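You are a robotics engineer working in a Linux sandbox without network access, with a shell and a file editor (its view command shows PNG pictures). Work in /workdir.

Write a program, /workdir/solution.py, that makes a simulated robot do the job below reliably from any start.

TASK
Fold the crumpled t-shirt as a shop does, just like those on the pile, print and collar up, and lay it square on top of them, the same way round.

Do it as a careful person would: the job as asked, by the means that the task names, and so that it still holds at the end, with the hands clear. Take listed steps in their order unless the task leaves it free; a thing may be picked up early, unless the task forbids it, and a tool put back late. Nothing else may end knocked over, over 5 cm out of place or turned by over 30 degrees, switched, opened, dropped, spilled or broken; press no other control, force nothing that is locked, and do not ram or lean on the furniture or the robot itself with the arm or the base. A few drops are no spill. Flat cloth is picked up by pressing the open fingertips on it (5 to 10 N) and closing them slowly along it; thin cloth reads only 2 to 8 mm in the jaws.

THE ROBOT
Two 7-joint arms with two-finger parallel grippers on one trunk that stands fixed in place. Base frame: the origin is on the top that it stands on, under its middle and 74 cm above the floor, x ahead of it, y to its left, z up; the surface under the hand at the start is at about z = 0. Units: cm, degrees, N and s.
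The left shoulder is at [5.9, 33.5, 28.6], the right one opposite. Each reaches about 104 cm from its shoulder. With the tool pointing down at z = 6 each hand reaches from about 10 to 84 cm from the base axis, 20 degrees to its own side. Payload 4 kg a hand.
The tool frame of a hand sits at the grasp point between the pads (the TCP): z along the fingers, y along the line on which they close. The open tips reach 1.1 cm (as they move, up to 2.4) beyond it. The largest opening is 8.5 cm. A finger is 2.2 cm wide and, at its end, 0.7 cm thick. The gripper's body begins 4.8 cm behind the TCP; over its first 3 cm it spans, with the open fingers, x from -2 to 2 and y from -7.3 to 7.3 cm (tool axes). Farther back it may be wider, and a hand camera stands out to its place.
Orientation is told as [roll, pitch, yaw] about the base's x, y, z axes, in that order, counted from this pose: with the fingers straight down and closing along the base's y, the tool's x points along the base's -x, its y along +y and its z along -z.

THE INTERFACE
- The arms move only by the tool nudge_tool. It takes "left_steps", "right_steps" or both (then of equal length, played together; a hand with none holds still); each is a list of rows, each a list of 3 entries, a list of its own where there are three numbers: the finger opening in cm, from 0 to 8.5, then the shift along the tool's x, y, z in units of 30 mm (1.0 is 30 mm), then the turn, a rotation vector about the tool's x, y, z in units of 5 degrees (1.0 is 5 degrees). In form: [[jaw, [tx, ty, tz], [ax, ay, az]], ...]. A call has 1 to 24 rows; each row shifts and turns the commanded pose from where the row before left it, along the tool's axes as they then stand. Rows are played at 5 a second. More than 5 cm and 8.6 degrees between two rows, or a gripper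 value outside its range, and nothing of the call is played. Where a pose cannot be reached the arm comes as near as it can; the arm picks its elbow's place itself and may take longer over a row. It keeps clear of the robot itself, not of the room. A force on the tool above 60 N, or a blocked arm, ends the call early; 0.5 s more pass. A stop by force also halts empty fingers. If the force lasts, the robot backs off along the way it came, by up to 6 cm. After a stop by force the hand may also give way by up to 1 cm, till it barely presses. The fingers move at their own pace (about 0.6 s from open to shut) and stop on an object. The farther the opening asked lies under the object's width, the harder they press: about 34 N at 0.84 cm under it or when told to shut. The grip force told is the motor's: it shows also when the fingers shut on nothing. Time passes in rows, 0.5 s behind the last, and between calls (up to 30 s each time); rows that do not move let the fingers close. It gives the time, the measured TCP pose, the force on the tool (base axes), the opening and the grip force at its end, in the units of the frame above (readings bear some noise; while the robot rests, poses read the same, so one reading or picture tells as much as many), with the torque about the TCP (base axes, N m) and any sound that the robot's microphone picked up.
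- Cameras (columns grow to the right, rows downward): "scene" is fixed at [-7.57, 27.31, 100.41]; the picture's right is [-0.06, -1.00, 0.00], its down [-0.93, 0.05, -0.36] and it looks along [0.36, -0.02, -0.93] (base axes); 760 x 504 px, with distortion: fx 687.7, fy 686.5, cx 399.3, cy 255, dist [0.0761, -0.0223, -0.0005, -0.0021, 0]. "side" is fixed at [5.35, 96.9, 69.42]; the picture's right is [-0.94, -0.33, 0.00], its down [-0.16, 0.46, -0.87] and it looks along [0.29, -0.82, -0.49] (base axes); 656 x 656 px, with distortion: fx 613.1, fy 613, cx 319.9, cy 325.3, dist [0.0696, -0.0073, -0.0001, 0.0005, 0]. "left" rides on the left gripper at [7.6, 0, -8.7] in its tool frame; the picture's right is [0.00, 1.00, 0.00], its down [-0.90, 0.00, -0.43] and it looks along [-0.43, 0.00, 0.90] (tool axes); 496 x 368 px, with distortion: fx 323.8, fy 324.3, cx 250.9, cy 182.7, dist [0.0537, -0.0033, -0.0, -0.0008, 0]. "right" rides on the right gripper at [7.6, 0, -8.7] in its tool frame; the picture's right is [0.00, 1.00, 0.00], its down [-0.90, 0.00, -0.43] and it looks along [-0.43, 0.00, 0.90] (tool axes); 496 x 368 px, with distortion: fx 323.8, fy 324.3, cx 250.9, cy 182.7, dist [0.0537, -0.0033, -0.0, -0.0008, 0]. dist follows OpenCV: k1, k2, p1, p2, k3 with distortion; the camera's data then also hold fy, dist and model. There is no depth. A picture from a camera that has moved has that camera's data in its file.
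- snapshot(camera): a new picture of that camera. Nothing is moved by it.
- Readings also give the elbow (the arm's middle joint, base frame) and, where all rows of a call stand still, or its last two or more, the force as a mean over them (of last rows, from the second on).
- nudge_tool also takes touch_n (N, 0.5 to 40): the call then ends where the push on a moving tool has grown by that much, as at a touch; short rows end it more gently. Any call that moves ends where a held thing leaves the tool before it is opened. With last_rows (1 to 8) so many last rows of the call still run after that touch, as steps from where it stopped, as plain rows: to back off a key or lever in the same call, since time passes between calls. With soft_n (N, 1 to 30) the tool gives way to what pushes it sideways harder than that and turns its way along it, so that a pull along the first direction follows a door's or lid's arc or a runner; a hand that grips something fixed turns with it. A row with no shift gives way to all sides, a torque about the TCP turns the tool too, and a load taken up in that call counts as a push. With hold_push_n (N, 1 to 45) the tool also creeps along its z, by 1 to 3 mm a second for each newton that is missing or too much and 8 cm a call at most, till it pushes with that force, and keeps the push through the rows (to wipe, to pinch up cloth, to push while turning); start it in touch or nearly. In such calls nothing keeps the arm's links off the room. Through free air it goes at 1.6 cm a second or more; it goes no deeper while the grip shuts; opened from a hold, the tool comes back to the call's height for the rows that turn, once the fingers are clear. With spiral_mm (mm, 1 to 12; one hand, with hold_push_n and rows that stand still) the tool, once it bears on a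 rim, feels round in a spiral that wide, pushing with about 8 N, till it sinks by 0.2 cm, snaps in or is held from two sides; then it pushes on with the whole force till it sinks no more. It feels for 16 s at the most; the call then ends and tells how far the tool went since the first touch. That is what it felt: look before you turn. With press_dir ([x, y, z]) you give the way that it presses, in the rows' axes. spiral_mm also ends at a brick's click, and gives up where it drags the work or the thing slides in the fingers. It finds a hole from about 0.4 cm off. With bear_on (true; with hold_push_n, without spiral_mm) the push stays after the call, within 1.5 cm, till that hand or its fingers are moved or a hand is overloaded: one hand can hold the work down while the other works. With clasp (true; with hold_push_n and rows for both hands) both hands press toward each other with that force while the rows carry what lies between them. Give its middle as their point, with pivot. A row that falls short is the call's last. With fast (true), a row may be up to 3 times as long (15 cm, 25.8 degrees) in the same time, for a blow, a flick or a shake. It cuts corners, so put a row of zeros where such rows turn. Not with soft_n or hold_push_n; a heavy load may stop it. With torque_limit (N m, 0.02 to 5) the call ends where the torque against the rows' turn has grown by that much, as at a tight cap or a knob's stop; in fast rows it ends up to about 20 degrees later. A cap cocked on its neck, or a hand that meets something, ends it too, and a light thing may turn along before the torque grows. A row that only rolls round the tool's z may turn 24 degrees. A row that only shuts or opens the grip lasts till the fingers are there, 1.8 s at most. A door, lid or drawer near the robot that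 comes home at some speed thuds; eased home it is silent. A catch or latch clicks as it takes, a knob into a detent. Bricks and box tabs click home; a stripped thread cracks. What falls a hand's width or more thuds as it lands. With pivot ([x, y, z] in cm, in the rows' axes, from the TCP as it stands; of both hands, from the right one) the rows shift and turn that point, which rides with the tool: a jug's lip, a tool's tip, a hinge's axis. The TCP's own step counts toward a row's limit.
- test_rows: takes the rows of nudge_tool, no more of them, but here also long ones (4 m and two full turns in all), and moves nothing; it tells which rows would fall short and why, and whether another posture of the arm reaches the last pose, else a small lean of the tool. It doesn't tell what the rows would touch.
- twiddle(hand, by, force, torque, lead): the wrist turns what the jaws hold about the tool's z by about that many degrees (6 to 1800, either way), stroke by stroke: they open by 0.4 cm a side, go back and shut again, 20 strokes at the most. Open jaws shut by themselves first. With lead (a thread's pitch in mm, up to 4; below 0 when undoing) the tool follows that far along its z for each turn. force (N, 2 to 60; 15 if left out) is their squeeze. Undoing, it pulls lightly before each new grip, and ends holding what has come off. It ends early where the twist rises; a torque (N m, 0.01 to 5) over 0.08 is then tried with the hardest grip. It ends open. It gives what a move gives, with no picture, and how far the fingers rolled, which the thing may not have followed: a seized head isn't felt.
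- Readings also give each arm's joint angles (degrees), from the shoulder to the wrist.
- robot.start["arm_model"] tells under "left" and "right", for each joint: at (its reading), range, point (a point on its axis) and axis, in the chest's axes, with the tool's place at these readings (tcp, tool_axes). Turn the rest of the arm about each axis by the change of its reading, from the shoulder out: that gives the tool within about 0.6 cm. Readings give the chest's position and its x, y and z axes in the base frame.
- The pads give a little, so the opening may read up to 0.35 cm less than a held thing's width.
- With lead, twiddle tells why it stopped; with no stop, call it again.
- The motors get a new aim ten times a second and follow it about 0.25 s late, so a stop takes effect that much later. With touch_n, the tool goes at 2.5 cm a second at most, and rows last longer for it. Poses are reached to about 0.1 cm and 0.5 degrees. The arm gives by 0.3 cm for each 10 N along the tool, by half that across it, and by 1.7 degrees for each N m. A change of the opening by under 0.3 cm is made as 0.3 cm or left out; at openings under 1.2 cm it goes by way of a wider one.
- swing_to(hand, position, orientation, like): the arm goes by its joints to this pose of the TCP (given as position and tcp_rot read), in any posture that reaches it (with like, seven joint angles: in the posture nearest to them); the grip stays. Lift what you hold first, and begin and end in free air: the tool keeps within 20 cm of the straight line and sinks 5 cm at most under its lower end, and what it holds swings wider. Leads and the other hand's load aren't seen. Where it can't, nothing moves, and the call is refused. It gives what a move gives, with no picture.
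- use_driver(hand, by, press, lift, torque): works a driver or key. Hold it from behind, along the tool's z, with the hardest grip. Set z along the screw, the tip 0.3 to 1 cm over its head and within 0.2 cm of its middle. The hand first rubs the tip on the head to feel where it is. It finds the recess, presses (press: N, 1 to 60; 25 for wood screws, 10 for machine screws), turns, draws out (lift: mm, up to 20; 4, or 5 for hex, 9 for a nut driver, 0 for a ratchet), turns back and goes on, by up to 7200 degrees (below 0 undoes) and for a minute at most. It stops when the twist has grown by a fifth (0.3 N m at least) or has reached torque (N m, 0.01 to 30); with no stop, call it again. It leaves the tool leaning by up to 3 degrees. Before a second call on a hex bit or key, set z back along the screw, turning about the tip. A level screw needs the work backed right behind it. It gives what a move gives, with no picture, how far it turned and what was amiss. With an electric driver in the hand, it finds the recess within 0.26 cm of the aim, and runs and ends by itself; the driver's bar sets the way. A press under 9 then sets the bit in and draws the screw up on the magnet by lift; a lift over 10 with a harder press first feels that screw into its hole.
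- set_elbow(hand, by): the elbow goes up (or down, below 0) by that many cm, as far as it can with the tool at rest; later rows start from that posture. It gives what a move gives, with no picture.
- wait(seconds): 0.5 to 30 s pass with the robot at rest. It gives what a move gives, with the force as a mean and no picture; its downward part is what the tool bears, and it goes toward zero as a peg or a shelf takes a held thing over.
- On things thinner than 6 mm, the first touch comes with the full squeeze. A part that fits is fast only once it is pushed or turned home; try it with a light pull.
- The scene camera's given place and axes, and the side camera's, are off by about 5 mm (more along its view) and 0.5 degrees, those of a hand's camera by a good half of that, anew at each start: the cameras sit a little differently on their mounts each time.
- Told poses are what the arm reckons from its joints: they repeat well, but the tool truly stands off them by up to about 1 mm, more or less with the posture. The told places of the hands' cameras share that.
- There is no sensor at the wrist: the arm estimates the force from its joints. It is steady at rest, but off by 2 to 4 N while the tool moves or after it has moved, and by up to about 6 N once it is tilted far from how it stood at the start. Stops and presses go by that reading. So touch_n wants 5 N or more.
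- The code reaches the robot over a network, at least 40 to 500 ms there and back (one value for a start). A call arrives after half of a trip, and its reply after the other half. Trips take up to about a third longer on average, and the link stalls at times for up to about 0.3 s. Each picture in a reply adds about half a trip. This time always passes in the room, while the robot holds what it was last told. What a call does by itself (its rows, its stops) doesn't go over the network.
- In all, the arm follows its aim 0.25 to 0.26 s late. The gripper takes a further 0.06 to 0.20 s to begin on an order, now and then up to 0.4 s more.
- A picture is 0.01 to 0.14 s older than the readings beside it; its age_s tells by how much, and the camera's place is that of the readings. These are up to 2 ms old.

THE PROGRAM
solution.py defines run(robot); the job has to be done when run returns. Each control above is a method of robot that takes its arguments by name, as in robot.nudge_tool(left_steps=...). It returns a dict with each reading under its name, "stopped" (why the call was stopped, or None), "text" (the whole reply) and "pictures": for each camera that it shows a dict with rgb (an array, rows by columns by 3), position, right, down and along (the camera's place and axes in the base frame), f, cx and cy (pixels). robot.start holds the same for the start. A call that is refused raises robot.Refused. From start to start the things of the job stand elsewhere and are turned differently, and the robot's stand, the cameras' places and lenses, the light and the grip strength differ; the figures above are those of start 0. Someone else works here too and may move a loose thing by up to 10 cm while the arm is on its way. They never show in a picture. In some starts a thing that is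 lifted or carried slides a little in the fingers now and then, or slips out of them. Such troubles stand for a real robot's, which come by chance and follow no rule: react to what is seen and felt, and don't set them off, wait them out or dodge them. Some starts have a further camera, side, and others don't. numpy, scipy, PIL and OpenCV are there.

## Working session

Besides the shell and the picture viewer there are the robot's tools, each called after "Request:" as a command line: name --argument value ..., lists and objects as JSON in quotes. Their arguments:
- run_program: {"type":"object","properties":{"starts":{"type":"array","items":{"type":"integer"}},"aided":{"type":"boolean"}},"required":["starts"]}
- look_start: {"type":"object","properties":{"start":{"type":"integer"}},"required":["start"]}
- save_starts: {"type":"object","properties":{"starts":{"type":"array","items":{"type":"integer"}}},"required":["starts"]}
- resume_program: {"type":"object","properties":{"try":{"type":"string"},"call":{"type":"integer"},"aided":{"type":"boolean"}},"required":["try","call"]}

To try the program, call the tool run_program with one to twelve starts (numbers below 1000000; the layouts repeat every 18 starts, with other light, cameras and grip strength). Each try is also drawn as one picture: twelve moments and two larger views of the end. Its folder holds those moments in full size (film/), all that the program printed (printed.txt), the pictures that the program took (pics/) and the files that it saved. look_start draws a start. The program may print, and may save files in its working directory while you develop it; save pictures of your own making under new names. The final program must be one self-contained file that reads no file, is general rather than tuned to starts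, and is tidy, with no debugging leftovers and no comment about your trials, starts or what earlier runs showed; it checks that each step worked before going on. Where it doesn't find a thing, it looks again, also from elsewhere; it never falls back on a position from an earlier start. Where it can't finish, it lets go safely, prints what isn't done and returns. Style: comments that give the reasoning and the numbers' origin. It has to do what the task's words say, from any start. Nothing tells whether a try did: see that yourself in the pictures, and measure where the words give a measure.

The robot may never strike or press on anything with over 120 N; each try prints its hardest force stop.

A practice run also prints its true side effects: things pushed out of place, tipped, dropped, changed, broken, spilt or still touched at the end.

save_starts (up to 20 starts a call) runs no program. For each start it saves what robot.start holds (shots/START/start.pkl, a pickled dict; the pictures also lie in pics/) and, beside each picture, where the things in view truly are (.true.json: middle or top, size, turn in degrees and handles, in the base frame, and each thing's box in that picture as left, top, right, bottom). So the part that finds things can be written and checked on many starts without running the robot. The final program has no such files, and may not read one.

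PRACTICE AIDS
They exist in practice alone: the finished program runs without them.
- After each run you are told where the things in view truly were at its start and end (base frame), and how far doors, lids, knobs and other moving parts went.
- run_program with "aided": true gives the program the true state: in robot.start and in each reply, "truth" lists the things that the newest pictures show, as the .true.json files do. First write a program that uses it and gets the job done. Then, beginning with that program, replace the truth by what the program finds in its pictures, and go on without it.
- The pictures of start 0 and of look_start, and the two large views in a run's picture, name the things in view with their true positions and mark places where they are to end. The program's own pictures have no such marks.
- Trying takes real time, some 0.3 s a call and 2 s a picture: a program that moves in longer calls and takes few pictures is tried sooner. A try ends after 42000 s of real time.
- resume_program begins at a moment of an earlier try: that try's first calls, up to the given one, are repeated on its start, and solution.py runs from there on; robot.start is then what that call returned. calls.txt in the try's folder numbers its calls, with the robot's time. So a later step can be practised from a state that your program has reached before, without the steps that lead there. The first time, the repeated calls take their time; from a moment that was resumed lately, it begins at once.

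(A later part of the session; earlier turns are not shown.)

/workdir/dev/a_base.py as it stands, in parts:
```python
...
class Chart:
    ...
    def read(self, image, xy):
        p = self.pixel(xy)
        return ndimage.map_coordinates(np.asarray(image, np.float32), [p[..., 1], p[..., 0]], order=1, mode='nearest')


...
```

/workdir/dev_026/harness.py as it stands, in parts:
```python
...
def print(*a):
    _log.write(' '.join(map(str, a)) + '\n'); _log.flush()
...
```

```bash
cd /workdir && cp -r dev dev_027 && for s in 54 56 57 58 60 62 63 64 66 69; do echo "=== $s"; grep -E '^(PACKET|ON PILE|FAULT|FORCED|LAY |TUCK|CLIMB|SLIDE|TROUBLE|Not done)' runs/027_start$s/log.txt | cut -c1-170; done
```

```text
=== 54
LAY tip cost 0.4 [45. 21.] 285 flip False ['left'] strain 0.2 slack 1.9
LAY pair cost 0.2 [48. 30.] 0 flip True ['right', 'left'] strain 0.1 slack 1.3
LAY flank cost 6.0 [12. 30.] 150 flip False ['right', 'left'] strain 4.7 slack 1.0
LAY shoulders cost 4.1 [33.  6.] 270 flip False ['left', 'right'] strain 2.3 slack 0.3
LAY fold cost 3.3 [42. 21.] 345 flip False ['right', 'left'] strain 0.7 slack 1.3
TUCK ['right', 'left'] strain 1.8 slack 1.2
TUCK ['left', 'right'] strain 2.5 slack 1.0
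PACKET [18.1 22.7] jut 1.3 fill 0.93 [ 0.8 -1.1] neck 0.3 skew -1.3 None [16.4, 17.2, 18.6, 19.6, 17.8] [-34.2   1.8] -87
SLIDE right 20 [  0.   0. 105.] 20 [[32.0, 18.0, 255.0], [40.0, 7.0, 256.0], [48.0, -2.0, 268.0], [48.0, -15.0, 268.0], [47.0, -26.0, 304.0]]
PACKET [17.7 23. ] jut 1.3 fill 0.94 [ 0.6 -0.6] neck 0.6 skew 1.3 None [16.5, 16.6, 18.5, 19.5, 17.8] [ 5.6 25.2] -19
CLIMB ['right', 'left'] strain 5.2 slack 0.0 [[[2.0, 8.0], [0.0, 9.0]], [[-5.0, -6.0], [-18.0, 9.0]]]
ON PILE [0.4 0.5] turn -2.0 over [ 0.9 -0.6] [0.4 0.4]
FAULT None
=== 56
LAY tip cost 0.2 [48. 27.] 75 flip False ['left'] strain 0.1 slack 1.2
LAY pair cost 0.0 [48. -3.] 345 flip False ['left', 'right'] strain 0.0 slack 2.2
LAY flank cost 0.4 [48.  6.] 330 flip True ['left', 'right'] strain 0.3 slack 0.8
LAY hem cost 1.3 [ 36. -33.] 270 flip False ['left', 'right'] strain 1.4 slack 1.4
LAY fold cost 1.6 [51.  6.] 345 flip False ['left', 'right'] strain 1.3 slack 1.0
LAY fold cost 2.9 [24.  3.] 180 flip False ['left', 'right'] strain 2.4 slack 1.3
LAY flank cost 1.0 [48.  6.] 330 flip False ['left', 'right'] strain 2.0 slack 0.8
LAY fold cost 3.3 [ 27. -27.] 240 flip False ['left', 'right'] strain 2.9 slack 0.4
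TUCK ['left', 'right'] strain 0.6 slack 2.3
TUCK ['right', 'left'] strain 2.6 slack 0.5
PACKET [18.2 24. ] jut 1.0 fill 0.95 [-1.2 -0.8] neck 0.1 skew 2.2 None [16.9, 17.5, 18.1, 19.5, 18.9] [-35.   10.3] 155
SLIDE right 14 [   0.  -10. -176.] 14 [[27.0, -18.0, 514.0], [39.0, -31.0, 464.0], [47.0, -43.0, 416.0], [45.0, -53.0, 368.0]]
PACKET [18.1 23.5] jut 1.2 fill 0.96 [-1.1 -0.8] neck 0.2 skew -1.7 None [17.3, 17.3, 18.8, 19.3, 18.8] [ 1.7 28. ] 2
CLIMB ['left', 'right'] strain 15.8 slack 0.1 [[[12.0, 47.0], [36.0, 27.0]], [[-0.0, 0.0], [-9.0, 0.0]]]
ON PILE [-1.7 -0.5] turn -3.0 over [0.9 1.2] [1.9 0.4]
FORCED instead of its lower half sticks out
FAULT forced
LAY tip cost 0.2 [27.  0.] 120 flip False ['right'] strain 0.0 slack 1.1
PACKET [20.9 26.7] jut 8.1 fill 0.94 [-1.9 -0.1] neck -1.1 skew -3.8 it measures 20.9 by 26.7 cm [19.4, 22.5, 22.9, 19.6, 17.4] [-33.6  23.1] -26
LAY pair cost 0.2 [48. -3.] 15 flip True ['left', 'right'] strain 0.0 slack 1.9
LAY apex cost 0.2 [ 48. -27.] 330 flip True ['right', 'left'] strain 0.2 slack 1.0
LAY apex cost 0.3 [51. -6.] 0 flip True ['left', 'right'] strain 0.1 slack 1.1
LAY tip cost 0.1 [ 36. -57.] 255 flip False ['right'] strain 0.1 slack 2.4
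LAY pair cost 0.2 [48. -3.] 345 flip False ['right', 'left'] strain 0.2 slack 2.2
LAY apex cost 0.5 [45. -3.] 45 flip True ['left', 'right'] strain 0.9 slack 0.7
LAY hem cost 1.9 [ 36. -33.] 270 flip False ['left', 'right'] strain 1.6 slack 1.4
LAY side cost 1.3 [54. -6.] 0 flip False ['right', 'left'] strain 2.3 slack 0.6
LAY flank cost 2.9 [30. 24.] 105 flip False ['right', 'left'] strain 2.0 slack 1.1
LAY fold cost 2.0 [51.  3.] 345 flip False ['right', 'left'] strain 1.4 slack 1.1
TUCK ['right', 'left'] strain 1.3 slack 1.3
TUCK ['left', 'right'] strain 1.7 slack 1.3
PACKET [19.  23.5] jut 0.3 fill 0.95 [ 0.9 -1.1] neck 0.9 skew -0.2 None [18.7, 19.1, 19.0, 19.2, 18.5] [-55.7  23.8] -103
SLIDE right 20 [  0.   0. 104.] 20 [[42.0, 1.0, 254.0], [47.0, -12.0, 294.0], [46.0, -23.0, 330.0], [45.0, -35.0, 350.0], [43.0, -47.0, 354.0]]
PACKET [18.5 24.3] jut 0.5 fill 0.94 [ 0.6 -0.7] neck 0.6 skew 0.4 None [18.5, 18.6, 18.2, 18.6, 17.8] [ 1.5 26.3] -16
CLIMB ['left', 'right'] strain 15.6 slack 0.1 [[[2.0, 32.0], [45.0, 27.0]], [[5.0, 7.0], [-9.0, 0.0]]]
ON PILE [ 1.2 -0.5] turn -2.0 over [0.9 0.7] [ 0.7 -0.3]
FAULT None
=== 57
LAY tip cost 0.1 [48. 18.] 285 flip False ['left'] strain 0.0 slack 2.6
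LAY pair cost 0.1 [48.  6.] 15 flip True ['right', 'left'] strain 0.0 slack 2.0
LAY flank cost 1.3 [30. 24.] 105 flip False ['right', 'left'] strain 1.1 slack 1.1
LAY shoulders cost 2.6 [ 30. -12.] 255 flip False ['right', 'left'] strain 1.4 slack 1.0
LAY fold cost 3.2 [27. 27.] 120 flip False ['right', 'left'] strain 1.9 slack 1.6
TUCK ['right', 'left'] strain 0.6 slack 2.2
TUCK ['left', 'right'] strain 3.4 slack 0.1
PACKET [18.5 22.9] jut 0.2 fill 0.95 [-1.  -1.1] neck -0.9 skew 0.6 None [18.4, 18.5, 18.4, 18.6, 18.0] [-44.   29.8] 177
SLIDE right 17 [   0.    0. -117.] 17 [[27.0, 18.0, 213.0], [33.0, 7.0, 166.0], [39.0, -3.0, 118.0], [43.0, -8.0, 70.0], [49.0, -18.0, 34.0]]
PACKET [18.4 22.9] jut 0.2 fill 0.95 [-1.1 -0.8] neck -0.9 skew 1.0 None [18.7, 18.5, 18.0, 18.4, 18.0] [-2.  27.3] 5
CLIMB ['left', 'right'] strain 5.7 slack 0.4 [[[0.0, -0.0], [18.0, 9.0]], [[5.0, -6.0], [0.0, -9.0]]]
ON PILE [-0.9 -0.2] turn -2.0 over [ 0.7 -0.1] [0.7 0.2]
FORCED instead of None
FAULT forced
LAY tip cost 0.0 [48. 18.] 285 flip False ['left'] strain 0.0 slack 2.6
LAY pair cost 0.5 [48.  6.] 15 flip True ['right', 'left'] strain 0.2 slack 1.2
LAY apex cost 0.3 [51. 12.] 15 flip True ['left', 'right'] strain 0.7 slack 0.7
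LAY apex cost 0.5 [51.  0.] 0 flip True ['right', 'left'] strain 0.7 slack 0.7
LAY tip cost 0.0 [42. 12.] 270 flip False ['left'] strain 0.0 slack 2.2
LAY pair cost 0.0 [45. 30.] 0 flip False ['right', 'left'] strain 0.0 slack 1.4
LAY flank cost 3.4 [45.  3.] 315 flip False ['right', 'left'] strain 2.8 slack 0.7
LAY shoulders cost 1.7 [ 30. -12.] 255 flip False ['right', 'left'] strain 1.2 slack 1.4
LAY hem cost 1.5 [51. 18.] 15 flip False ['right', 'left'] strain 2.4 slack 1.0
LAY fold cost 2.6 [42.  6.] 315 flip False ['right', 'left'] strain 1.5 slack 1.2
TUCK ['right', 'left'] strain 0.7 slack 1.9
TUCK ['left', 'right'] strain 2.9 slack 0.3
PACKET [19.8 23.7] jut 0.4 fill 0.94 [-0.2 -1. ] neck -0.3 skew 1.7 it measures 19.8 by 23.7 cm [20.0, 20.0, 19.6, 19.8, 19.4] [-34.4  30.3] -172
SLIDE right 15 [ 0.  0. 89.] 15 [[33.0, 10.0, -136.0], [41.0, 1.0, -86.0], [47.0, -8.0, -38.0], [51.0, -14.0, 10.0]]
PACKET [19.4 24.6] jut 0.4 fill 0.92 [-0.1 -0.8] neck -0.7 skew 1.6 None [19.6, 19.3, 19.0, 19.6, 18.7] [-2.  27.5] -12
CLIMB ['left', 'right'] strain 6.9 slack 1.0 [[[-1.0, 8.0], [27.0, 9.0]], [[-0.0, 0.0], [0.0, -9.0]]]
ON PILE [-0.6 -0.6] turn 2.0 over [1.9 1.4] [ 1.4 -0.1]
FAULT None
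=== 58
LAY tip cost 0.2 [48. 24.] 15 flip False ['left'] strain 0.0 slack 1.0
LAY pair cost 0.4 [21. 21.] 105 flip False ['left', 'right'] strain 0.4 slack 0.9
LAY side cost 2.0 [27. 18.] 105 flip True ['left', 'right'] strain 0.7 slack 0.7
LAY flank cost 2.2 [48. -3.] 0 flip False ['left', 'right'] strain 2.5 slack 1.3
LAY fold cost 5.3 [18.  3.] 165 flip False ['left', 'right'] strain 3.6 slack 0.9
TUCK ['left', 'right'] strain 0.9 slack 1.3
TUCK ['left', 'right'] strain 1.6 slack 1.1
PACKET [18.5 22. ] jut 0.5 fill 0.96 [ 1.2 -1.4] neck 0.6 skew 1.6 None [17.7, 18.3, 19.0, 18.6, 18.6] [-57.9  -9.9] 93
SLIDE right 19 [  0.  10. 118.] 19 [[28.0, 5.0, 433.0], [34.0, -12.0, 398.0], [41.0, -27.0, 374.0], [46.0, -43.0, 366.0], [45.0, -55.0, 350.0]]
PACKET [18.3 22.1] jut 0.4 fill 0.96 [ 1.1 -1.3] neck 0.4 skew 1.9 None [17.7, 18.1, 18.7, 18.4, 18.3] [-1.7 26.5] 3
CLIMB ['left', 'right'] strain 19.3 slack 0.5 [[[14.0, 46.0], [54.0, 27.0]], [[0.0, 0.0], [-27.0, 0.0]]]
ON PILE [ 0.8 -1. ] turn -3.0 over [0.7 0.7] [ 0.2 -0.6]
FAULT None
=== 60
LAY tip cost 0.0 [ 42. -18.] 270 flip False ['left'] strain 0.0 slack 1.3
LAY pair cost 0.0 [51.  3.] 0 flip True ['right', 'left'] strain 0.0 slack 1.7
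LAY side cost 1.5 [36.  0.] 285 flip True ['left', 'right'] strain 1.5 slack 1.0
LAY fold cost 2.2 [51. 24.] 0 flip False ['left', 'right'] strain 0.8 slack 0.8
TUCK ['left', 'right'] strain 1.6 slack 1.8
TUCK ['right', 'left'] strain 1.4 slack 0.7
PACKET [18.1 23.3] jut 0.3 fill 0.95 [-0.5 -1.1] neck 0.1 skew 2.7 None [17.3, 17.8, 18.5, 18.3, 18.0] [-51.3  35.4] 72
SLIDE right 18 [   0.   10. -148.] 18 [[43.0, 27.0, 92.0], [46.0, 17.0, 70.0], [45.0, 4.0, 42.0], [48.0, -8.0, 18.0], [52.0, -20.0, 18.0]]
PACKET [18.  22.8] jut 0.3 fill 0.94 [-0.2 -0.9] neck 0.1 skew 0.5 None [16.9, 17.9, 18.5, 18.3, 18.1] [-1.7 28. ] -4
CLIMB ['left', 'right'] strain 4.2 slack 1.0 [[[0.0, -0.0], [9.0, 9.0]], [[2.0, -8.0], [-9.0, -27.0]]]
ON PILE [-1.2 -0.9] turn 0.0 over [1.7 0.9] [-0.6 -0.1]
FAULT None
=== 62
LAY tip cost 3.9 [ 0. 15.] 166 flip False ['right'] strain 1.2 slack 0.9
LAY pair cost 22.0 [15.  0.] 150 flip True ['right', 'left'] strain 3.6 slack 0.8
LAY apex cost 13.3 [33. 12.] 60 flip False ['right', 'left'] strain 1.2 slack 1.0
LAY hem cost 14.3 [ 12. -21.] 240 flip True ['right', 'left'] strain 2.0 slack 0.7
LAY pair cost 7.8 [12.  3.] 150 flip True ['right', 'left'] strain 3.2 slack 0.7
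LAY apex cost 14.5 [  9. -27.] 240 flip True ['right', 'left'] strain 2.7 slack 0.8
LAY hem cost 14.1 [33. -9.] 300 flip False ['right', 'left'] strain 4.0 slack 0.2
LAY side cost 36.5 [39. -9.] 316 flip False ['right', 'left'] strain 3.2 slack 0.6
LAY hem cost 24.0 [18. 15.] 106 flip False ['left', 'right'] strain 9.3 slack 0.6
LAY tip cost 1.3 [51. -9.] 330 flip False ['left'] strain 0.3 slack 1.0
LAY pair cost 13.7 [12.  3.] 150 flip False ['right', 'left'] strain 5.8 slack 0.5
LAY hem cost 14.0 [33. -9.] 300 flip False ['right', 'left'] strain 2.3 slack 0.3
LAY fold cost 17.5 [15.  0.] 150 flip False ['left', 'right'] strain 5.0 slack 0.8
TUCK ['left', 'right'] strain 2.4 slack 0.7
TUCK ['left', 'right'] strain 2.3 slack 1.0
PACKET [18.7 23.9] jut 0.4 fill 0.95 [ 0.6 -0.9] neck 0.8 skew -1.6 None [18.2, 18.6, 18.9, 19.0, 18.5] [-23.4  21.6] -14
SLIDE left 8 [ 0.  0. 91.] 8 [[24.0, -1.0, 61.0], [38.0, 2.0, 72.0]]
PACKET [18.8 24.6] jut 0.5 fill 0.94 [ 0.7 -0.8] neck 0.6 skew -1.5 None [18.4, 18.7, 19.0, 19.1, 18.8] [-1.9 26.8] -7
CLIMB ['left', 'right'] strain 2.7 slack 0.8 [[[-8.0, 1.0], [-9.0, 9.0]], [[-0.0, 0.0], [0.0, -9.0]]]
ON PILE [1.  0.1] turn -1.0 over [-0.1  0.2] [1.2 0.9]
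FAULT None
=== 63
LAY tip cost 0.1 [ 42. -21.] 271 flip False ['left'] strain 0.0 slack 1.3
LAY pair cost 0.1 [51.  0.] 1 flip True ['right', 'left'] strain 0.0 slack 1.8
LAY flank cost 1.5 [30. 24.] 105 flip False ['right', 'left'] strain 1.2 slack 1.1
LAY shoulders cost 2.1 [ 33. -21.] 255 flip False ['right', 'left'] strain 1.5 slack 0.8
LAY fold cost 2.7 [30. 15.] 105 flip False ['right', 'left'] strain 1.2 slack 0.9
TUCK ['left', 'right'] strain 0.7 slack 2.3
TUCK ['right', 'left'] strain 1.7 slack 0.5
PACKET [18.4 23.5] jut 1.3 fill 0.93 [ 0. -1.] neck -0.1 skew 2.8 None [17.4, 17.8, 18.7, 19.4, 17.7] [-46.2  12.9] 176
SLIDE right 18 [   0.    0. -139.] 18 [[28.0, 7.0, 191.0], [40.0, -2.0, 144.0], [46.0, -12.0, 96.0], [48.0, -18.0, 48.0], [53.0, -30.0, 12.0]]
PACKET [18.2 23.4] jut 1.2 fill 0.95 [-0.  -0.4] neck 0.6 skew 0.8 None [17.4, 17.8, 19.0, 19.1, 17.5] [-1.2 26.9] -2
CLIMB ['left', 'right'] strain 7.2 slack 0.5 [[[0.0, 8.0], [27.0, 9.0]], [[-0.0, 0.0], [0.0, -9.0]]]
ON PILE [ 0.3 -0.4] turn -1.0 over [0.4 1.2] [ 0.9 -0.1]
FAULT None
=== 64
LAY tip cost 0.1 [ 57. -12.] 345 flip False ['left'] strain 0.0 slack 1.4
LAY pair cost 1.0 [42.  3.] 60 flip True ['right', 'left'] strain 0.5 slack 1.2
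LAY flank cost 6.1 [ 36. -27.] 285 flip False ['right', 'left'] strain 3.9 slack 0.5
LAY shoulders cost 1.8 [45. -3.] 390 flip False ['left', 'right'] strain 0.8 slack 1.5
LAY hem cost 8.0 [ 36. -24.] 285 flip False ['left', 'right'] strain 3.4 slack 0.2
LAY fold cost 1.8 [45. -3.] 60 flip False ['left', 'right'] strain 1.2 slack 1.2
TUCK ['left', 'right'] strain 0.9 slack 2.6
TUCK ['right', 'left'] strain 1.1 slack 1.1
PACKET [18.1 22.5] jut 0.3 fill 0.94 [-0.  -1.2] neck -0.7 skew 0.2 None [18.2, 18.3, 18.5, 18.1, 17.1] [-10.9  32.7] 81
SLIDE left 8 [  0.   0. 178.] 8 [[38.0, -9.0, 148.0], [46.0, -15.0, 100.0]]
PACKET [18.2 22.9] jut 0.5 fill 0.94 [-0.1 -1.1] neck -0.6 skew 0.1 None [18.4, 18.4, 18.4, 18.1, 17.0] [ 1.4 26.9] 2
CLIMB ['left', 'right'] strain 5.3 slack 1.1 [[[0.0, -0.0], [0.0, 27.0]], [[7.0, -3.0], [0.0, -9.0]]]
ON PILE [0.  0.2] turn 3.0 over [ 0.7 -0.6] [0.7 0.4]
FAULT None
=== 66
LAY tip cost 0.1 [48. 18.] 285 flip False ['left'] strain 0.0 slack 2.6
LAY pair cost 0.1 [48.  3.] 15 flip True ['right', 'left'] strain 0.0 slack 1.6
LAY shoulders cost 1.1 [ 30. -12.] 255 flip False ['right', 'left'] strain 0.7 slack 0.9
LAY fold cost 3.2 [33. 15.] 105 flip False ['right', 'left'] strain 1.6 slack 1.0
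TUCK ['right', 'left'] strain 1.0 slack 1.0
TUCK ['right', 'left'] strain 0.9 slack 1.3
PACKET [18.  22.6] jut 0.3 fill 0.96 [ 1.1 -1.3] neck 0.7 skew 0.0 None [17.4, 17.7, 18.0, 18.4, 18.4] [-43.7   9.8] -170
SLIDE right 21 [  0.   0. 137.] 21 [[30.0, 7.0, -163.0], [43.0, -4.0, -116.0], [45.0, -12.0, -68.0], [47.0, -15.0, -20.0], [52.0, -24.0, 4.0], [53.0, -36.0, 4.0]]
PACKET [17.8 22.5] jut 0.4 fill 0.96 [ 1.2 -1.2] neck 0.4 skew -0.2 None [16.8, 17.4, 18.0, 18.5, 18.3] [ 0.1 27.1] -10
CLIMB ['left', 'right'] strain 6.0 slack 0.9 [[[2.0, 8.0], [18.0, 18.0]], [[0.0, 0.0], [0.0, -18.0]]]
ON PILE [ 0.9 -0.8] turn -1.0 over [0.7 0.4] [ 0.2 -0.3]
FAULT None
=== 69
LAY tip cost 0.1 [ 42. -18.] 270 flip False ['left'] strain 0.0 slack 1.3
LAY pair cost 0.1 [ 48. -30.] 0 flip True ['right', 'left'] strain 0.0 slack 1.8
LAY apex cost 0.1 [48. 12.] 15 flip True ['left', 'right'] strain 0.4 slack 0.9
LAY flank cost 0.8 [51.  3.] 0 flip False ['right', 'left'] strain 1.4 slack 0.8
LAY fold cost 3.1 [30. 24.] 105 flip False ['right', 'left'] strain 1.3 slack 1.0
LAY fold cost 2.2 [48. -9.] 345 flip False ['right', 'left'] strain 1.3 slack 1.9
TUCK ['right', 'left'] strain 2.2 slack 0.9
TUCK ['left', 'right'] strain 1.0 slack 1.6
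PACKET [18.5 22.5] jut 0.3 fill 0.95 [ 1.1 -1.1] neck 0.1 skew 0.7 None [18.5, 18.2, 18.8, 18.4, 18.3] [-53.8   4.5] -84
SLIDE right 17 [  0.   0. 105.] 17 [[39.0, -10.0, 255.0], [46.0, -27.0, 300.0], [48.0, -40.0, 328.0], [47.0, -53.0, 336.0], [43.0, -64.0, 336.0]]
PACKET [17.8 23.2] jut 0.5 fill 0.95 [ 0.9 -0.9] neck 0.1 skew 1.0 None [18.2, 17.7, 17.8, 17.9, 17.9] [-4.7 25.5] -25
SLIDE right 4 [ 0.  0. -1.] 4 [[41.0, -64.0, 314.0]]
PACKET [17.6 23.6] jut 0.3 fill 0.94 [ 1.1 -0.8] neck -0.2 skew 1.0 None [17.5, 17.5, 17.3, 18.0, 18.0] [-4.5 26.7] -12
SLIDE right 2 [ 0.  0. -3.] 2 [[42.0, -64.0, 327.0]]
PACKET [17.8 23.4] jut 0.5 fill 0.95 [ 1.  -0.8] neck -0.1 skew 1.6 None [17.9, 17.7, 17.6, 18.0, 18.1] [-3.7 27. ] -12
SLIDE right 2 [0. 0. 0.] 2 [[42.0, -64.0, 330.0]]
PACKET [17.8 23.5] jut 0.5 fill 0.94 [ 0.9 -0.8] neck -0.1 skew 2.2 None [17.7, 17.6, 17.5, 18.1, 18.0] [-4.2 27. ] -10
SLIDE right 2 [0. 0. 1.] 2 [[42.0, -64.0, 331.0]]
PACKET [17.8 23.5] jut 0.4 fill 0.95 [ 0.9 -0.8] neck -0.1 skew 1.8 None [17.9, 17.7, 17.7, 18.0, 18.0] [-3.9 27.1] -9
CLIMB ['left', 'right'] strain 13.9 slack 0.2 [[[10.0, 47.0], [27.0, 27.0]], [[0.0, 0.0], [-9.0, 0.0]]]
ON PILE [1. 0.] turn 2.0 over [1.2 0.2] [0.2 0.9]
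FAULT None
```

```bash
cd /workdir && cat t_hem.py && python3 t_hem.py 027 2>&1 | tail -20
```

```text
from dv import *
import re,sys,ast
ims=[]
for f in sorted(sum((glob.glob(f'runs/{r}_start*/log.txt') for r in sys.argv[1:]),[])):
    L=open(f).read().splitlines(); d=f[:-8]
    for i,l in enumerate(L):
        if not l.startswith('CLIMB'): continue
        see=[x for x in L[:i] if x.startswith('SEE')][-1]; T=ast.literal_eval(see[see.index('['):]); pk=[x for x in L[:i] if x.startswith('PACKET')][-1]
        j=next((j for j in range(i,len(L)) if L[j].startswith(('ON PILE','FAULT'))),None)
        if j is None: continue
        n=int(re.findall(r'#(\d+) snapshot','\n'.join(L[:j]))[-1]); c=loadcam(f'{d}/cam{n:03d}.pkl'); P=sorted([t for t in c['truth'] if 'folded' in t['name']],key=lambda t:-t['centre'][2]); t=[t for t in c['truth'] if 'neck' in t][0]
        F=Frame(np.array(P[0]['centre'][:2]),P[0]['yaw']+90)
        m=re.search(r'\[ *(\S+) +(\S+) *\] (-?\d+)$',pk); B=Frame(F.world((float(m[1]),float(m[2]))),F.collar+float(m[3]))
        print(d[5:],'berth',m[0],'before',B.local(np.array(T[1]+[T[2]])[:,:2]).round().astype(int).tolist(),'after',np.c_[F.local(np.array(t['own_corners']+[t['neck']])[:,:2]),np.array(t['own_corners']+[t['neck']])[:,2]].round().astype(int).tolist(),L[j][8:])
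        ch=Chart(P[0]["centre"][:2],16,12,P[0]['yaw']); im=ch.warp(c,7.5,c['rgb'])[0]; im=(255*(im.clip(0,255)/255)**.75).astype(np.uint8).copy()
        cv2.polylines(im,[ch.pixel(F.world(np.array([(-1,-1),(1,-1),(1,1),(-1,1)])*(9.45,11.45))).astype(np.int32)],True,(255,0,0),1); im=im[::-1].copy()
        for k,p in zip('hHsSn',t['own_corners']+[t['neck']]):
            u,v=ch.pixel(p[:2]); cv2.putText(im,k,(int(u)-4,ch.n-int(v)+4),0,.45,(255,255,0),1)
        cv2.putText(im,d[5:],(3,14),0,.45,(220,0,0),1); ims.append(im)
tile(ims,min(5,len(ims)),'view/a.png')
027_start54 berth [ 5.6 25.2] -19 before [[-11, -6], [-2, -4], [1, 1], [-2, 1], [-6, 10]] after [[-10, 8, 7], [5, 8, 7], [6, 4, 8], [3, 4, 7], [1, 12, 6]] [0.4 0.5] turn -2.0 over [ 0.9 -0.6] [0.4 0.4]
027_start56 berth [ 1.7 28. ] 2 before [[-3, -3], [6, -4], [0, 3], [-3, 1], [-1, 11]] after [[-3, 6, 7], [11, 5, 6], [1, 3, 7], [-3, 0, 9], [-1, 11, 6]] [-1.7 -0.5] turn -3.0 over [0.9 1.2] [1.9 0.4]
027_start56 berth [ 1.5 26.3] -16 before [[-5, -2], [2, -3], [2, 4], [0, 3], [0, 13]] after [[-7, 7, 7], [3, 7, 7], [1, 5, 7], [-1, 4, 8], [1, 12, 6]] [ 1.2 -0.5] turn -2.0 over [0.9 0.7] [ 0.7 -0.3]
027_start57 berth [-2.  27.3] 5 before [[-5, -4], [3, -4], [-5, 3], [-2, 2], [-3, 11]] after [[-4, 8, 7], [4, 7, 7], [-2, 6, 7], [0, 3, 7], [-1, 11, 6]] [-0.9 -0.2] turn -2.0 over [ 0.7 -0.1] [0.7 0.2]
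027_start57 berth [-2.  27.5] -12 before [[-6, -2], [5, -3], [4, 5], [0, 2], [-2, 13]] after [[-7, 7, 7], [8, 7, 7], [5, 7, 6], [0, 4, 8], [-1, 12, 6]] [-0.6 -0.6] turn 2.0 over [1.9 1.4] [ 1.4 -0.1]
027_start58 berth [-1.7 26.5] 3 before [[-2, -3], [5, -3], [3, 3], [3, 1], [4, 10]] after [[-6, 5, 7], [4, 7, 6], [-1, 2, 8], [0, 2, 7], [0, 9, 6]] [ 0.8 -1. ] turn -3.0 over [0.7 0.7] [ 0.2 -0.6]
027_start60 berth [-1.7 28. ] -4 before [[-4, -4], [4, -2], [-4, 2], [1, 2], [0, 11]] after [[-6, 6, 7], [3, 5, 7], [-4, 3, 7], [1, 2, 7], [-2, 10, 6]] [-1.2 -0.9] turn 0.0 over [1.7 0.9] [-0.6 -0.1]
027_start62 berth [-1.9 26.8] -7 before [[-5, -3], [3, -3], [0, 2], [1, 2], [-1, 10]] after [[-4, 4, 7], [6, 4, 7], [1, 3, 8], [2, 3, 7], [0, 10, 6]] [1.  0.1] turn -1.0 over [-0.1  0.2] [1.2 0.9]
027_start63 berth [-1.2 26.9] -2 before [[-5, -4], [1, -4], [-2, 3], [-7, 3], [-1, 12]] after [[-7, 5, 7], [4, 7, 7], [0, 3, 8], [-6, 4, 7], [0, 10, 6]] [ 0.3 -0.4] turn -1.0 over [0.4 1.2] [ 0.9 -0.1]
027_start64 berth [ 1.4 26.9] 2 before [[-6, -4], [0, -2], [1, 3], [-1, 2], [-3, 11]] after [[-6, 8, 7], [4, 9, 7], [3, 4, 8], [1, 3, 8], [-2, 11, 6]] [0.  0.2] turn 3.0 over [ 0.7 -0.6] [0.7 0.4]
027_start65 berth [ 1.3 26.8] -7 before [[-5, -4], [3, -4], [-3, 3], [2, 1], [-3, 11]] after [[-4, 7, 7], [5, 7, 6], [-2, 4, 7], [3, 3, 7], [-1, 12, 6]] [-0.5  0.2] turn -1.0 over [0.4 0.4] [0.7 0.4]
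027_start66 berth [ 0.1 27.1] -10 before [[-7, -4], [3, -3], [4, 3], [1, 0], [1, 11]] after [[-8, 7, 7], [3, 7, 7], [4, 3, 7], [0, 0, 7], [1, 10, 6]] [ 0.9 -0.8] turn -1.0 over [0.7 0.4] [ 0.2 -0.3]
027_start69 berth [-3.9 27.1] -9 before [[-6, -6], [5, -5], [1, 3], [-1, 2], [-1, 10]] after [[-8, 7, 7], [5, 5, 7], [0, 4, 7], [-1, 3, 8], [-1, 10, 6]] [1. 0.] turn 2.0 over [1.2 0.2] [0.2 0.9]
```

View /workdir/view/a.png

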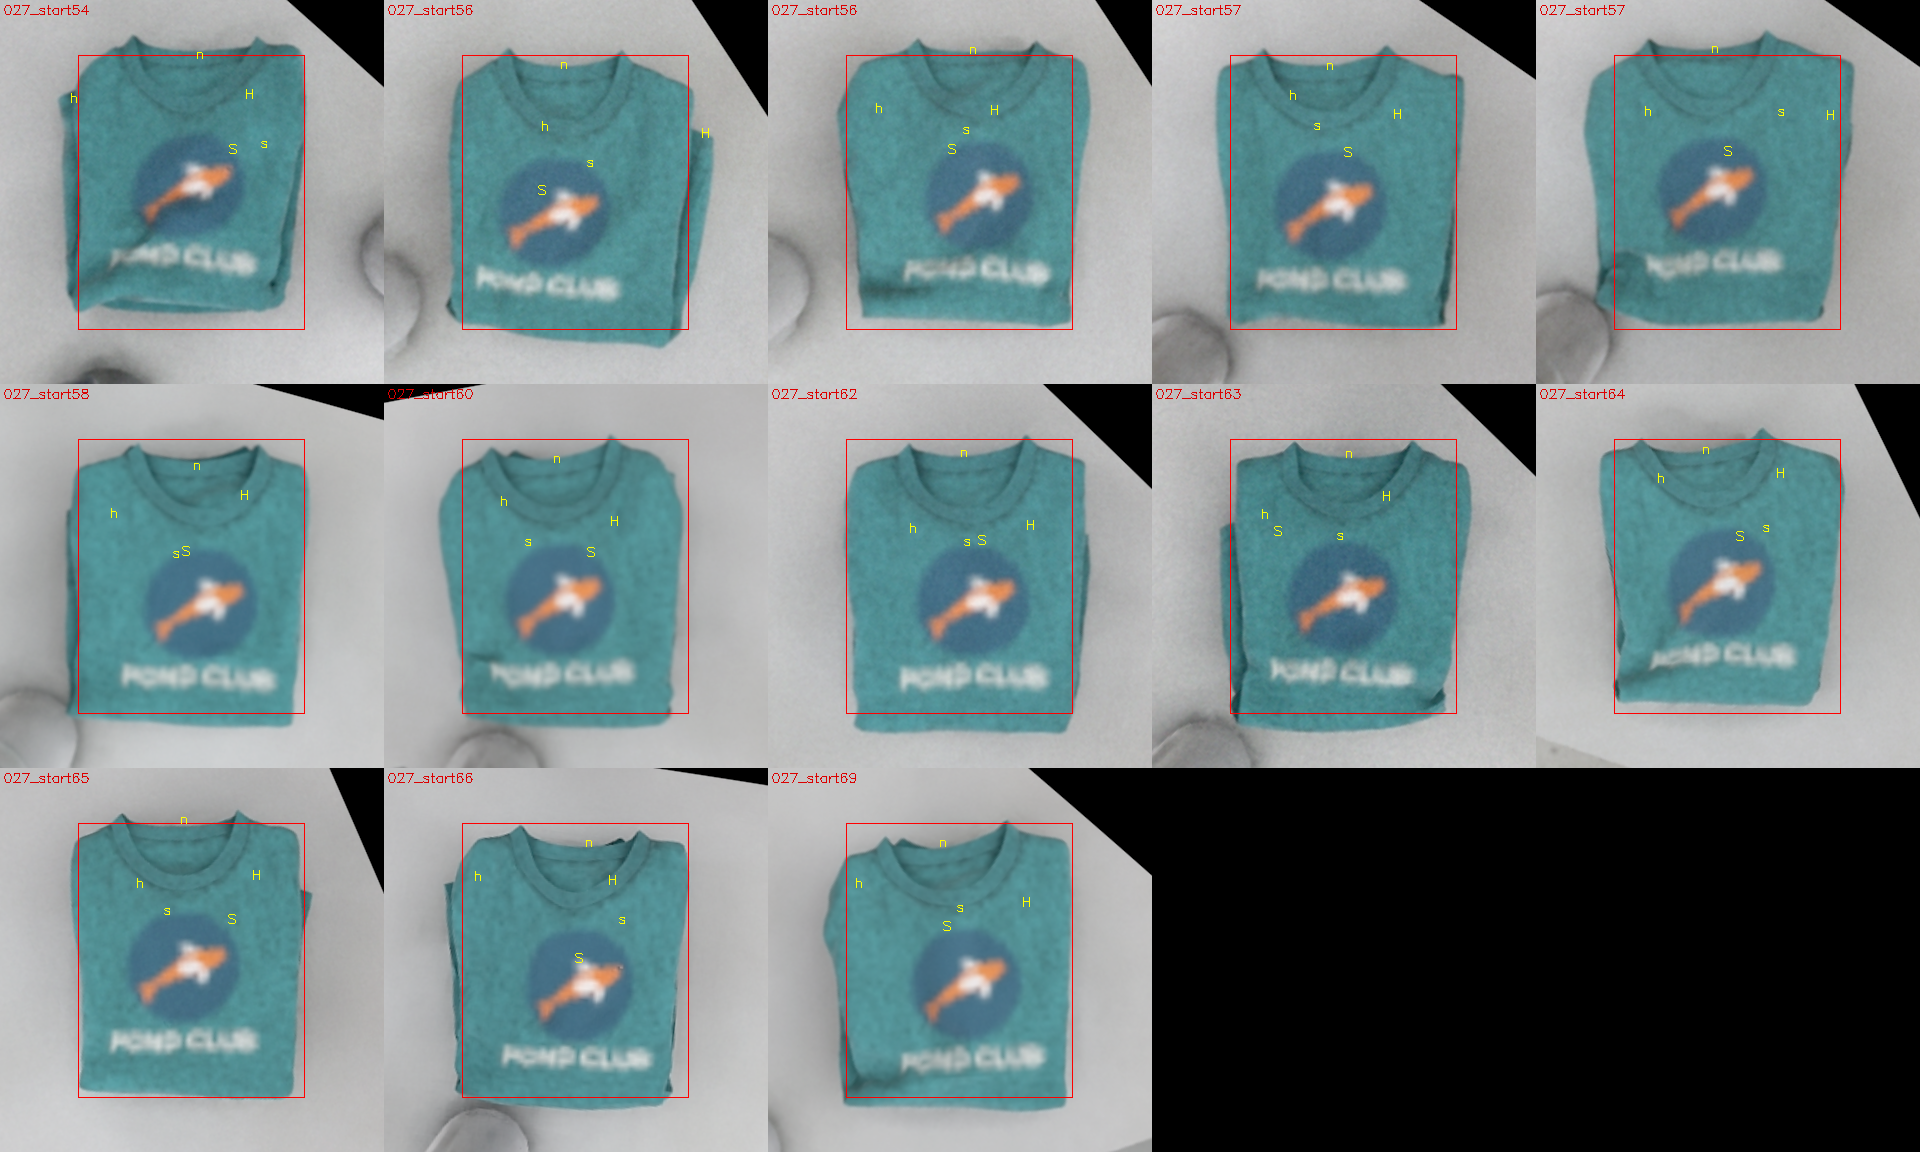

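```bash
cd /workdir && for s in 65 68; do echo "=== $s"; grep -E '^(SEE|PACKET|ON PILE|FAULT|FORCED|LAY |TUCK|CLIMB|SLIDE|TROUBLE|Not done|held|span|OPEN)' runs/027_start$s/log.txt | sed -E 's/\[[0-9.]+, \[\[.*//' | cut -c1-130; done
```

```text
=== 65
SEE 0 area 331 blue 0 
LAY tip cost 0.1 [ 57. -12.] 345 flip False ['left'] strain 0.0 slack 1.4
held True
SEE 1 area 573 blue 0 
LAY pair cost 0.4 [45. -3.] 45 flip True ['right', 'left'] strain 0.0 slack 1.5
span 37.2 planned 40
held True
SEE 2 area 413 blue 0 
LAY apex cost 0.5 [45. -3.] 45 flip True ['left', 'right'] strain 0.6 slack 1.4
span 25.2 planned 30
held True
SEE 3 area 995 blue 18 
OPEN agreement 0.47 up True sides [] neck True hem False
LAY shoulders cost 1.4 [ 45. -21.] 330 flip False ['left', 'right'] strain 1.0 slack 1.5
held True
SEE 4 area 1150 blue 23 
OPEN agreement 0.56 up True sides [-1, 1] neck False hem True
LAY hem cost 2.6 [27.  3.] 120 flip False ['left', 'right'] strain 2.1 slack 0.8
span 26.7 planned 25
held True
SEE 5 area 1300 blue 38 
LAY fold cost 2.4 [42.  3.] 60 flip False ['right', 'left'] strain 1.6 slack 1.0
held True
SEE 6 area 996 blue 40 
TUCK ['right', 'left'] strain 0.8 slack 2.1
SEE 7 area 711 blue 40 
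TUCK ['left', 'right'] strain 2.4 slack 1.0
SEE 8 area 395 blue 44 
PACKET [17.7 23.6] jut 0.8 fill 0.94 [-0.6 -1.1] neck -0.7 skew 0.1 None [17.1, 17.2, 17.7, 18.7, 17.1] [-23.2  31. ] -102
SLIDE right 10 [ 0.  0. 87.] 10 [[41.0, -6.0, -33.0], [50.0, -9.0, 18.0], [60.0, -16.0, 62.0]]
SEE 9 area 390 blue 38 
PACKET [17.6 23.5] jut 0.8 fill 0.94 [-0.1 -0.7] neck -0.9 skew -0.7 None [17.1, 17.6, 17.6, 18.2, 17.4] [ 1.3 26.8] -7
CLIMB ['left', 'right'] strain 6.4 slack 1.1 [[[-14.0, 8.0], [-27.0, 27.0]], [[7.0, -4.0], [-9.0, -9.0]]]
ON PILE [-0.5  0.2] turn -1.0 over [0.4 0.4] [0.7 0.4]
FORCED instead of None
FAULT forced
SEE 10 area 236 blue 2 
LAY tip cost 0.5 [36. 12.] 104 flip False ['right'] strain 0.3 slack 1.5
held True
SEE 11 area 594 blue 22 
LAY pair cost 1.1 [45. -6.] 390 flip True ['left', 'right'] strain 0.2 slack 2.0
span 36.0 planned 40
held True
SEE 12 area 781 blue 21 
OPEN agreement 0.36 up False sides [-1] neck False hem True
LAY side cost 2.4 [45.  3.] 44 flip True ['left', 'right'] strain 0.2 slack 1.2
span 32.6 planned 30
held True
SEE 13 area 1147 blue 0 
OPEN agreement 0.40 up False sides [1] neck True hem False
LAY side cost 2.4 [ 18. -27.] 224 flip True ['left', 'right'] strain 0.4 slack 1.0
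span 27.8 planned 30
held True
SEE 14 area 1026 blue 18 
OPEN agreement 0.35 up True sides [] neck False hem False
LAY pair cost 1.2 [45. -6.] 390 flip True ['right', 'left'] strain 0.6 slack 1.4
span 41.9 planned 40
held True
SEE 15 area 648 blue 14 
LAY apex cost 0.7 [45. -3.] 44 flip True ['left', 'right'] strain 0.6 slack 0.7
span 19.8 planned 30
held True
SEE 16 area 508 blue 29 
OPEN agreement -0.02 up True sides [] neck False hem False
LAY apex cost 1.4 [ 45. -24.] 330 flip True ['right', 'left'] strain 0.7 slack 0.9
span 36.0 planned 30
held True
SEE 17 area 669 blue 2 
LAY tip cost 0.3 [36. 12.] 104 flip False ['right'] strain 0.3 slack 2.0
held True
SEE 18 area 433 blue 21 
LAY pair cost 0.3 [45. -6.] 390 flip False ['left', 'right'] strain 0.1 slack 2.0
span 34.3 planned 40
held True
SEE 19 area 662 blue 6 
LAY apex cost 0.9 [ 45. -24.] 330 flip True ['right', 'left'] strain 0.6 slack 0.6
span 27.3 planned 30
held True
SEE 20 area 969 blue 0 
OPEN agreement 0.47 up False sides [] neck True hem False
LAY apex cost 0.9 [45. -3.] 44 flip True ['left', 'right'] strain 0.7 slack 1.3
span 36.1 planned 30
held True
SEE 21 area 778 blue 0 
OPEN agreement 0.41 up False sides [-1] neck False hem True
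LAY side cost 2.7 [ 48. -27.] 314 flip True ['left', 'right'] strain 0.9 slack 0.8
span 25.8 planned 30
held True
SEE 22 area 1000 blue 0 
OPEN agreement 0.49 up False sides [-1, 1] neck False hem True
LAY hem cost 1.5 [ 48. -24.] 314 flip True ['left', 'right'] strain 0.4 slack 1.5
span 24.2 planned 25
held True
SEE 23 area 1144 blue 38 
OPEN agreement 0.42 up True sides [-1, 1] neck True hem False
LAY flank cost 1.5 [48. -6.] 390 flip False ['left', 'right'] strain 1.5 slack 0.8
span 28.3 planned 30
held True
SEE 24 area 1184 blue 38 
OPEN agreement 0.53 up True sides [-1, 1] neck True hem False
LAY shoulders cost 3.0 [21. -3.] 134 flip False ['right', 'left'] strain 2.4 slack 1.4
held True
SEE 25 area 1243 blue 38 
OPEN agreement 0.49 up True sides [-1, 1] neck False hem True
LAY hem cost 1.6 [ 48. -24.] 314 flip False ['right', 'left'] strain 1.4 slack 1.1
span 26.4 planned 25
held True
SEE 26 area 1313 blue 38 
LAY fold cost 1.9 [45. -6.] 390 flip False ['left', 'right'] strain 1.3 slack 1.4
held True
Not done: the shirt is not yet spread out, folded or on the pile (it would not lie well enough).
SEE end [{'name': 'teal t-shirt', 'centre': [36.1, -10.0, 0.6], 'corners': [[12.2, -11.4, 0.4], [37.1, -35.4, 0.2], [57.4, -23.6, 
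=== 68
SEE 0 area 336 blue 0 
LAY tip cost 8.4 [ 15. -12.] 15 flip False ['right'] strain 1.7 slack 0.6
held True
SEE 1 area 659 blue 0 
LAY pair cost 27.6 [9. 0.] 180 flip True ['left', 'right'] strain 3.6 slack 0.9
span 41.8 planned 40
held True
SEE 2 area 822 blue 22 
OPEN agreement 0.40 up True sides [1] neck True hem False
LAY shoulders cost 39.5 [ 9. 24.] 120 flip False ['right', 'left'] strain 6.2 slack 0.8
held False
SEE 3 area 806 blue 19 
OPEN agreement 0.40 up True sides [1] neck True hem False
LAY shoulders cost 37.6 [ 18. -18.] 270 flip False ['left', 'right'] strain 7.9 slack 0.9
held True
SEE 4 area 1124 blue 40 
OPEN agreement 0.44 up True sides [-1] neck False hem True
LAY hem cost 37.2 [  9. -24.] 240 flip False ['left', 'right'] strain 5.8 slack 1.1
span 25.8 planned 25
held True
SEE 5 area 1175 blue 48 
LAY fold cost 38.6 [ 9. -6.] 180 flip False ['left', 'right'] strain 9.8 slack 0.7
held True
SEE 6 area 1015 blue 46 
TUCK ['left', 'right'] strain 1.6 slack 1.2
SEE 7 area 785 blue 46 
LAY fold cost 88.4 [21. -6.] 120 flip False ['left', 'right'] strain 5.4 slack 0.1
held True
SEE 8 area 720 blue 45 
OPEN agreement 0.41 up True sides [] neck True hem False
LAY shoulders cost 33.7 [ 15. -21.] 270 flip False ['right', 'left'] strain 8.3 slack 0.8
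held True
SEE 9 area 1038 blue 34 
OPEN agreement 0.30 up True sides [-1] neck False hem True
LAY hem cost 37.6 [  9. -24.] 240 flip False ['left', 'right'] strain 5.9 slack 1.1
span 27.2 planned 25
held True
SEE 10 area 1131 blue 46 
LAY fold cost 41.0 [ 9. -3.] 180 flip False ['left', 'right'] strain 8.8 slack 0.7
held True
SEE 11 area 994 blue 44 
LAY fold cost 61.5 [6. 6.] 195 flip False ['left', 'right'] strain 10.3 slack 0.3
TROUBLE an arm did not get along its way: out of reach
SEE 12 area 306 blue 9 
LAY tip cost 4.4 [15. 18.] 0 flip False ['left'] strain 1.0 slack 1.1
held True
SEE 13 area 468 blue 0 
LAY pair cost 26.0 [9. 0.] 180 flip True ['right', 'left'] strain 3.7 slack 0.9
span 38.7 planned 40
held True
SEE 14 area 637 blue 0 
LAY apex cost 24.5 [  9. -27.] 240 flip True ['right', 'left'] strain 3.2 slack 0.5
span 26.0 planned 30
held True
SEE 15 area 447 blue 0 
LAY apex cost 40.9 [ 21. -21.] 270 flip True ['right', 'left'] strain 2.2 slack 0.3
span 33.0 planned 30
held True
SEE 16 area 318 blue 0 
LAY tip cost 6.3 [-27.  18.] 180 flip False ['left'] strain 1.9 slack 0.9
held True
SEE 17 area 456 blue 0 
LAY pair cost 68.8 [15.  0.] 210 flip True ['left', 'right'] strain 3.4 slack 0.8
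span 41.5 planned 40
held True
SEE 18 area 426 blue 0 
LAY apex cost 24.4 [  9. -27.] 240 flip True ['left', 'right'] strain 6.0 slack 0.8
TROUBLE an arm did not get along its way: stopped in row 17 (left hand): the arm was blocked; the commanded pose is now the measur
SEE 19 area 265 blue 0 
LAY tip cost 5.0 [-27.  18.] 180 flip False ['left'] strain 0.1 slack 0.9
held True
SEE 20 area 502 blue 0 
LAY pair cost 46.9 [  9. -27.] 210 flip False ['left', 'right'] strain 7.5 slack 0.1
span 42.0 planned 40
held True
SEE 21 area 807 blue 30 
OPEN agreement 0.34 up True sides [1] neck True hem False
LAY shoulders cost 39.8 [21.  9.] 75 flip False ['left', 'right'] strain 6.4 slack 0.4
held True
SEE 22 area 1079 blue 39 
OPEN agreement 0.41 up True sides [1] neck False hem True
LAY hem cost 36.8 [  9. -24.] 240 flip False ['left', 'right'] strain 5.6 slack 1.4
span 19.5 planned 25
held True
SEE 23 area 1047 blue 39 
LAY fold cost 83.7 [15. 30.] 135 flip False ['left', 'right'] strain 10.2 slack 0.4
held True
SEE 24 area 879 blue 42 
LAY fold cost 29.5 [9. 3.] 180 flip False ['right', 'left'] strain 8.4 slack 0.9
held True
SEE 25 area 1010 blue 42 
TUCK ['right', 'left'] strain 1.8 slack 1.2
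SEE 26 area 741 blue 47 
TUCK ['left', 'right'] strain 5.3 slack 0.2
Not done: the shirt is folded lengthwise only, and not on the pile (it would not lie well enough).
SEE end [{'name': 'teal t-shirt', 'centre': [16.1, 1.5, 1.6], 'corners': [[25.0, -9.8, 0.1], [24.9, 10.5, 2.5], [7.8, 9.8, 1.5], [
```

```bash
cd /workdir && for s in 54 56 57 58 60 62 63 64 66 69; do echo "=== $s"; grep -E '^SEE end' runs/027_start$s/log.txt | python3 -c "
import sys,ast
T=ast.literal_eval(sys.stdin.read()[8:])
t=T[0]; print({k:v for k,v in t.items() if k not in ('own_corners','box')})
"; done; grep -E '^SEE end' runs/027_start54/log.txt; cat endview.py
```

```text
=== 54
{'name': 'teal t-shirt', 'centre': [19.3, -14.7, 7.6], 'corners': [[12.4, -2.8, 8.9], [8.3, -19.1, 7.3], [27.2, -26.6, 8.0], [31.2, -9.1, 6.0]], 'top_z': 10.1, 'lies_open': 0.29, 'neck': [30.0, -18.8, 6.3]}
=== 56
{'name': 'teal t-shirt', 'centre': [13.9, -53.0, 7.5], 'corners': [[4.4, -44.1, 8.1], [3.1, -61.5, 7.3], [25.0, -63.5, 6.4], [25.1, -45.1, 8.2]], 'top_z': 9.8, 'lies_open': 0.3, 'neck': [26.2, -54.6, 5.9]}
=== 57
{'name': 'teal t-shirt', 'centre': [26.5, -37.2, 7.3], 'corners': [[28.3, -22.5, 5.0], [13.7, -33.9, 8.4], [23.5, -49.9, 8.3], [42.0, -40.3, 7.5]], 'top_z': 10.0, 'lies_open': 0.34, 'neck': [36.5, -29.5, 5.6]}
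=== 58
{'name': 'teal t-shirt', 'centre': [15.4, -51.1, 7.4], 'corners': [[9.0, -39.7, 9.2], [3.3, -57.0, 8.3], [23.5, -63.6, 7.3], [27.7, -45.1, 7.5]], 'top_z': 9.7, 'lies_open': 0.3, 'neck': [26.5, -55.1, 6.4]}
=== 60
{'name': 'teal t-shirt', 'centre': [25.3, -33.5, 7.4], 'corners': [[32.7, -21.2, 6.7], [14.0, -29.2, 8.8], [18.5, -44.8, 7.4], [39.2, -36.5, 7.8]], 'top_z': 10.5, 'lies_open': 0.3, 'neck': [36.4, -28.5, 6.4]}
=== 62
{'name': 'teal t-shirt', 'centre': [40.9, -29.2, 7.3], 'corners': [[35.1, -15.7, 7.4], [29.7, -36.7, 7.1], [46.2, -41.6, 6.5], [53.8, -20.3, 7.7]], 'top_z': 9.3, 'lies_open': 0.32, 'neck': [44.7, -16.8, 6.4]}
=== 63
{'name': 'teal t-shirt', 'centre': [25.6, -41.8, 7.4], 'corners': [[34.5, -30.5, 6.9], [14.0, -36.0, 8.3], [18.6, -52.7, 7.0], [38.7, -49.2, 7.5]], 'top_z': 10.0, 'lies_open': 0.3, 'neck': [37.4, -39.8, 6.4]}
=== 64
{'name': 'teal t-shirt', 'centre': [35.9, -43.4, 7.4], 'corners': [[31.3, -30.0, 8.0], [23.9, -48.8, 8.5], [38.1, -56.1, 7.2], [49.5, -38.8, 6.0]], 'top_z': 9.6, 'lies_open': 0.29, 'neck': [39.2, -32.8, 6.4]}
=== 66
{'name': 'teal t-shirt', 'centre': [24.3, -38.9, 7.5], 'corners': [[33.3, -28.9, 8.0], [14.2, -30.9, 8.6], [16.3, -48.9, 7.5], [36.7, -46.9, 8.0]], 'top_z': 9.8, 'lies_open': 0.29, 'neck': [35.8, -38.3, 6.4]}
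=== 69
{'name': 'teal t-shirt', 'centre': [14.7, -58.3, 7.5], 'corners': [[8.1, -46.6, 7.1], [2.2, -64.0, 8.0], [23.1, -71.4, 6.9], [27.3, -53.5, 8.2]], 'top_z': 9.8, 'lies_open': 0.3, 'neck': [26.0, -61.7, 6.4]}
SEE end [{'name': 'teal t-shirt', 'centre': [19.3, -14.7, 7.6], 'corners': [[12.4, -2.8, 8.9], [8.3, -19.1, 7.3], [27.2, -26.6, 8.0], [31.2, -9.1, 6.0]], 'top_z': 10.1, 'own_corners': [[29.8, -7.7, 7.0], [25.6, -21.7, 6.6], [21.3, -21.7, 7.5], [21.6, -19.0, 6.7]], 'lies_open': 0.29, 'neck': [30.0, -18.8, 6.3]}, {'name': 'folded teal t-shirt', 'centre': [19.2, -14.6, 5.2], 'size': [18.9, 22.9, 2.1], 'yaw': -108.0, 'tilt': 0, 'foot_top_z': [4.2, 6.2]}, {'name': 'folded teal t-shirt', 'centre': [20.1, -14.6, 3.1], 'size': [18.9, 22.9, 2.1], 'yaw': -107.0, 'tilt': 0, 'foot_top_z': [1.8, 4.3]}, {'name': 'folded teal t-shirt', 'centre': [20.3, -15.1, 1.0], 'size': [18.9, 22.9, 2.1], 'yaw': -109.0, 'tilt': 0, 'foot_top_z': [-0.2, 2.2]}]
# endview.py RUN START...: last picture from above with the pile's shirts' true boxes
from dv import *
import sys
ims=[]
for s in sys.argv[2:]:
    c=loadcam(sorted(glob.glob(f'runs/{sys.argv[1]}_start{s}/cam*.pkl'))[-1]); P=sorted([t for t in c['truth'] if 'folded' in t['name']],key=lambda t:-t['centre'][2]); t=[t for t in c['truth'] if 'neck' in t][0]
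    ch=Chart(P[0]['centre'][:2],18,20,P[0]['yaw']); im=ch.warp(c,7.5,c['rgb'])[0]; im=(255*(im.clip(0,255)/255)**.75).astype(np.uint8).copy()
    for p,col in zip(P,((255,0,0),(255,160,0),(255,255,0))):
        cv2.polylines(im,[ch.pixel(p['centre'][:2]+np.array([(-1,-1),(1,-1),(1,1),(-1,1)])*(9.45,11.45)@turn2(p['yaw']).T).astype(np.int32)],True,col,1)
    print(s,'corners',((np.array(t['corners'])[:,:2]-P[0]['centre'][:2])@turn2(P[0]['yaw'])).round(1).tolist(),'top',t['top_z'])
    ims.append(im[::-1])
tile(ims,min(4,len(ims)),'view/a.png')
```

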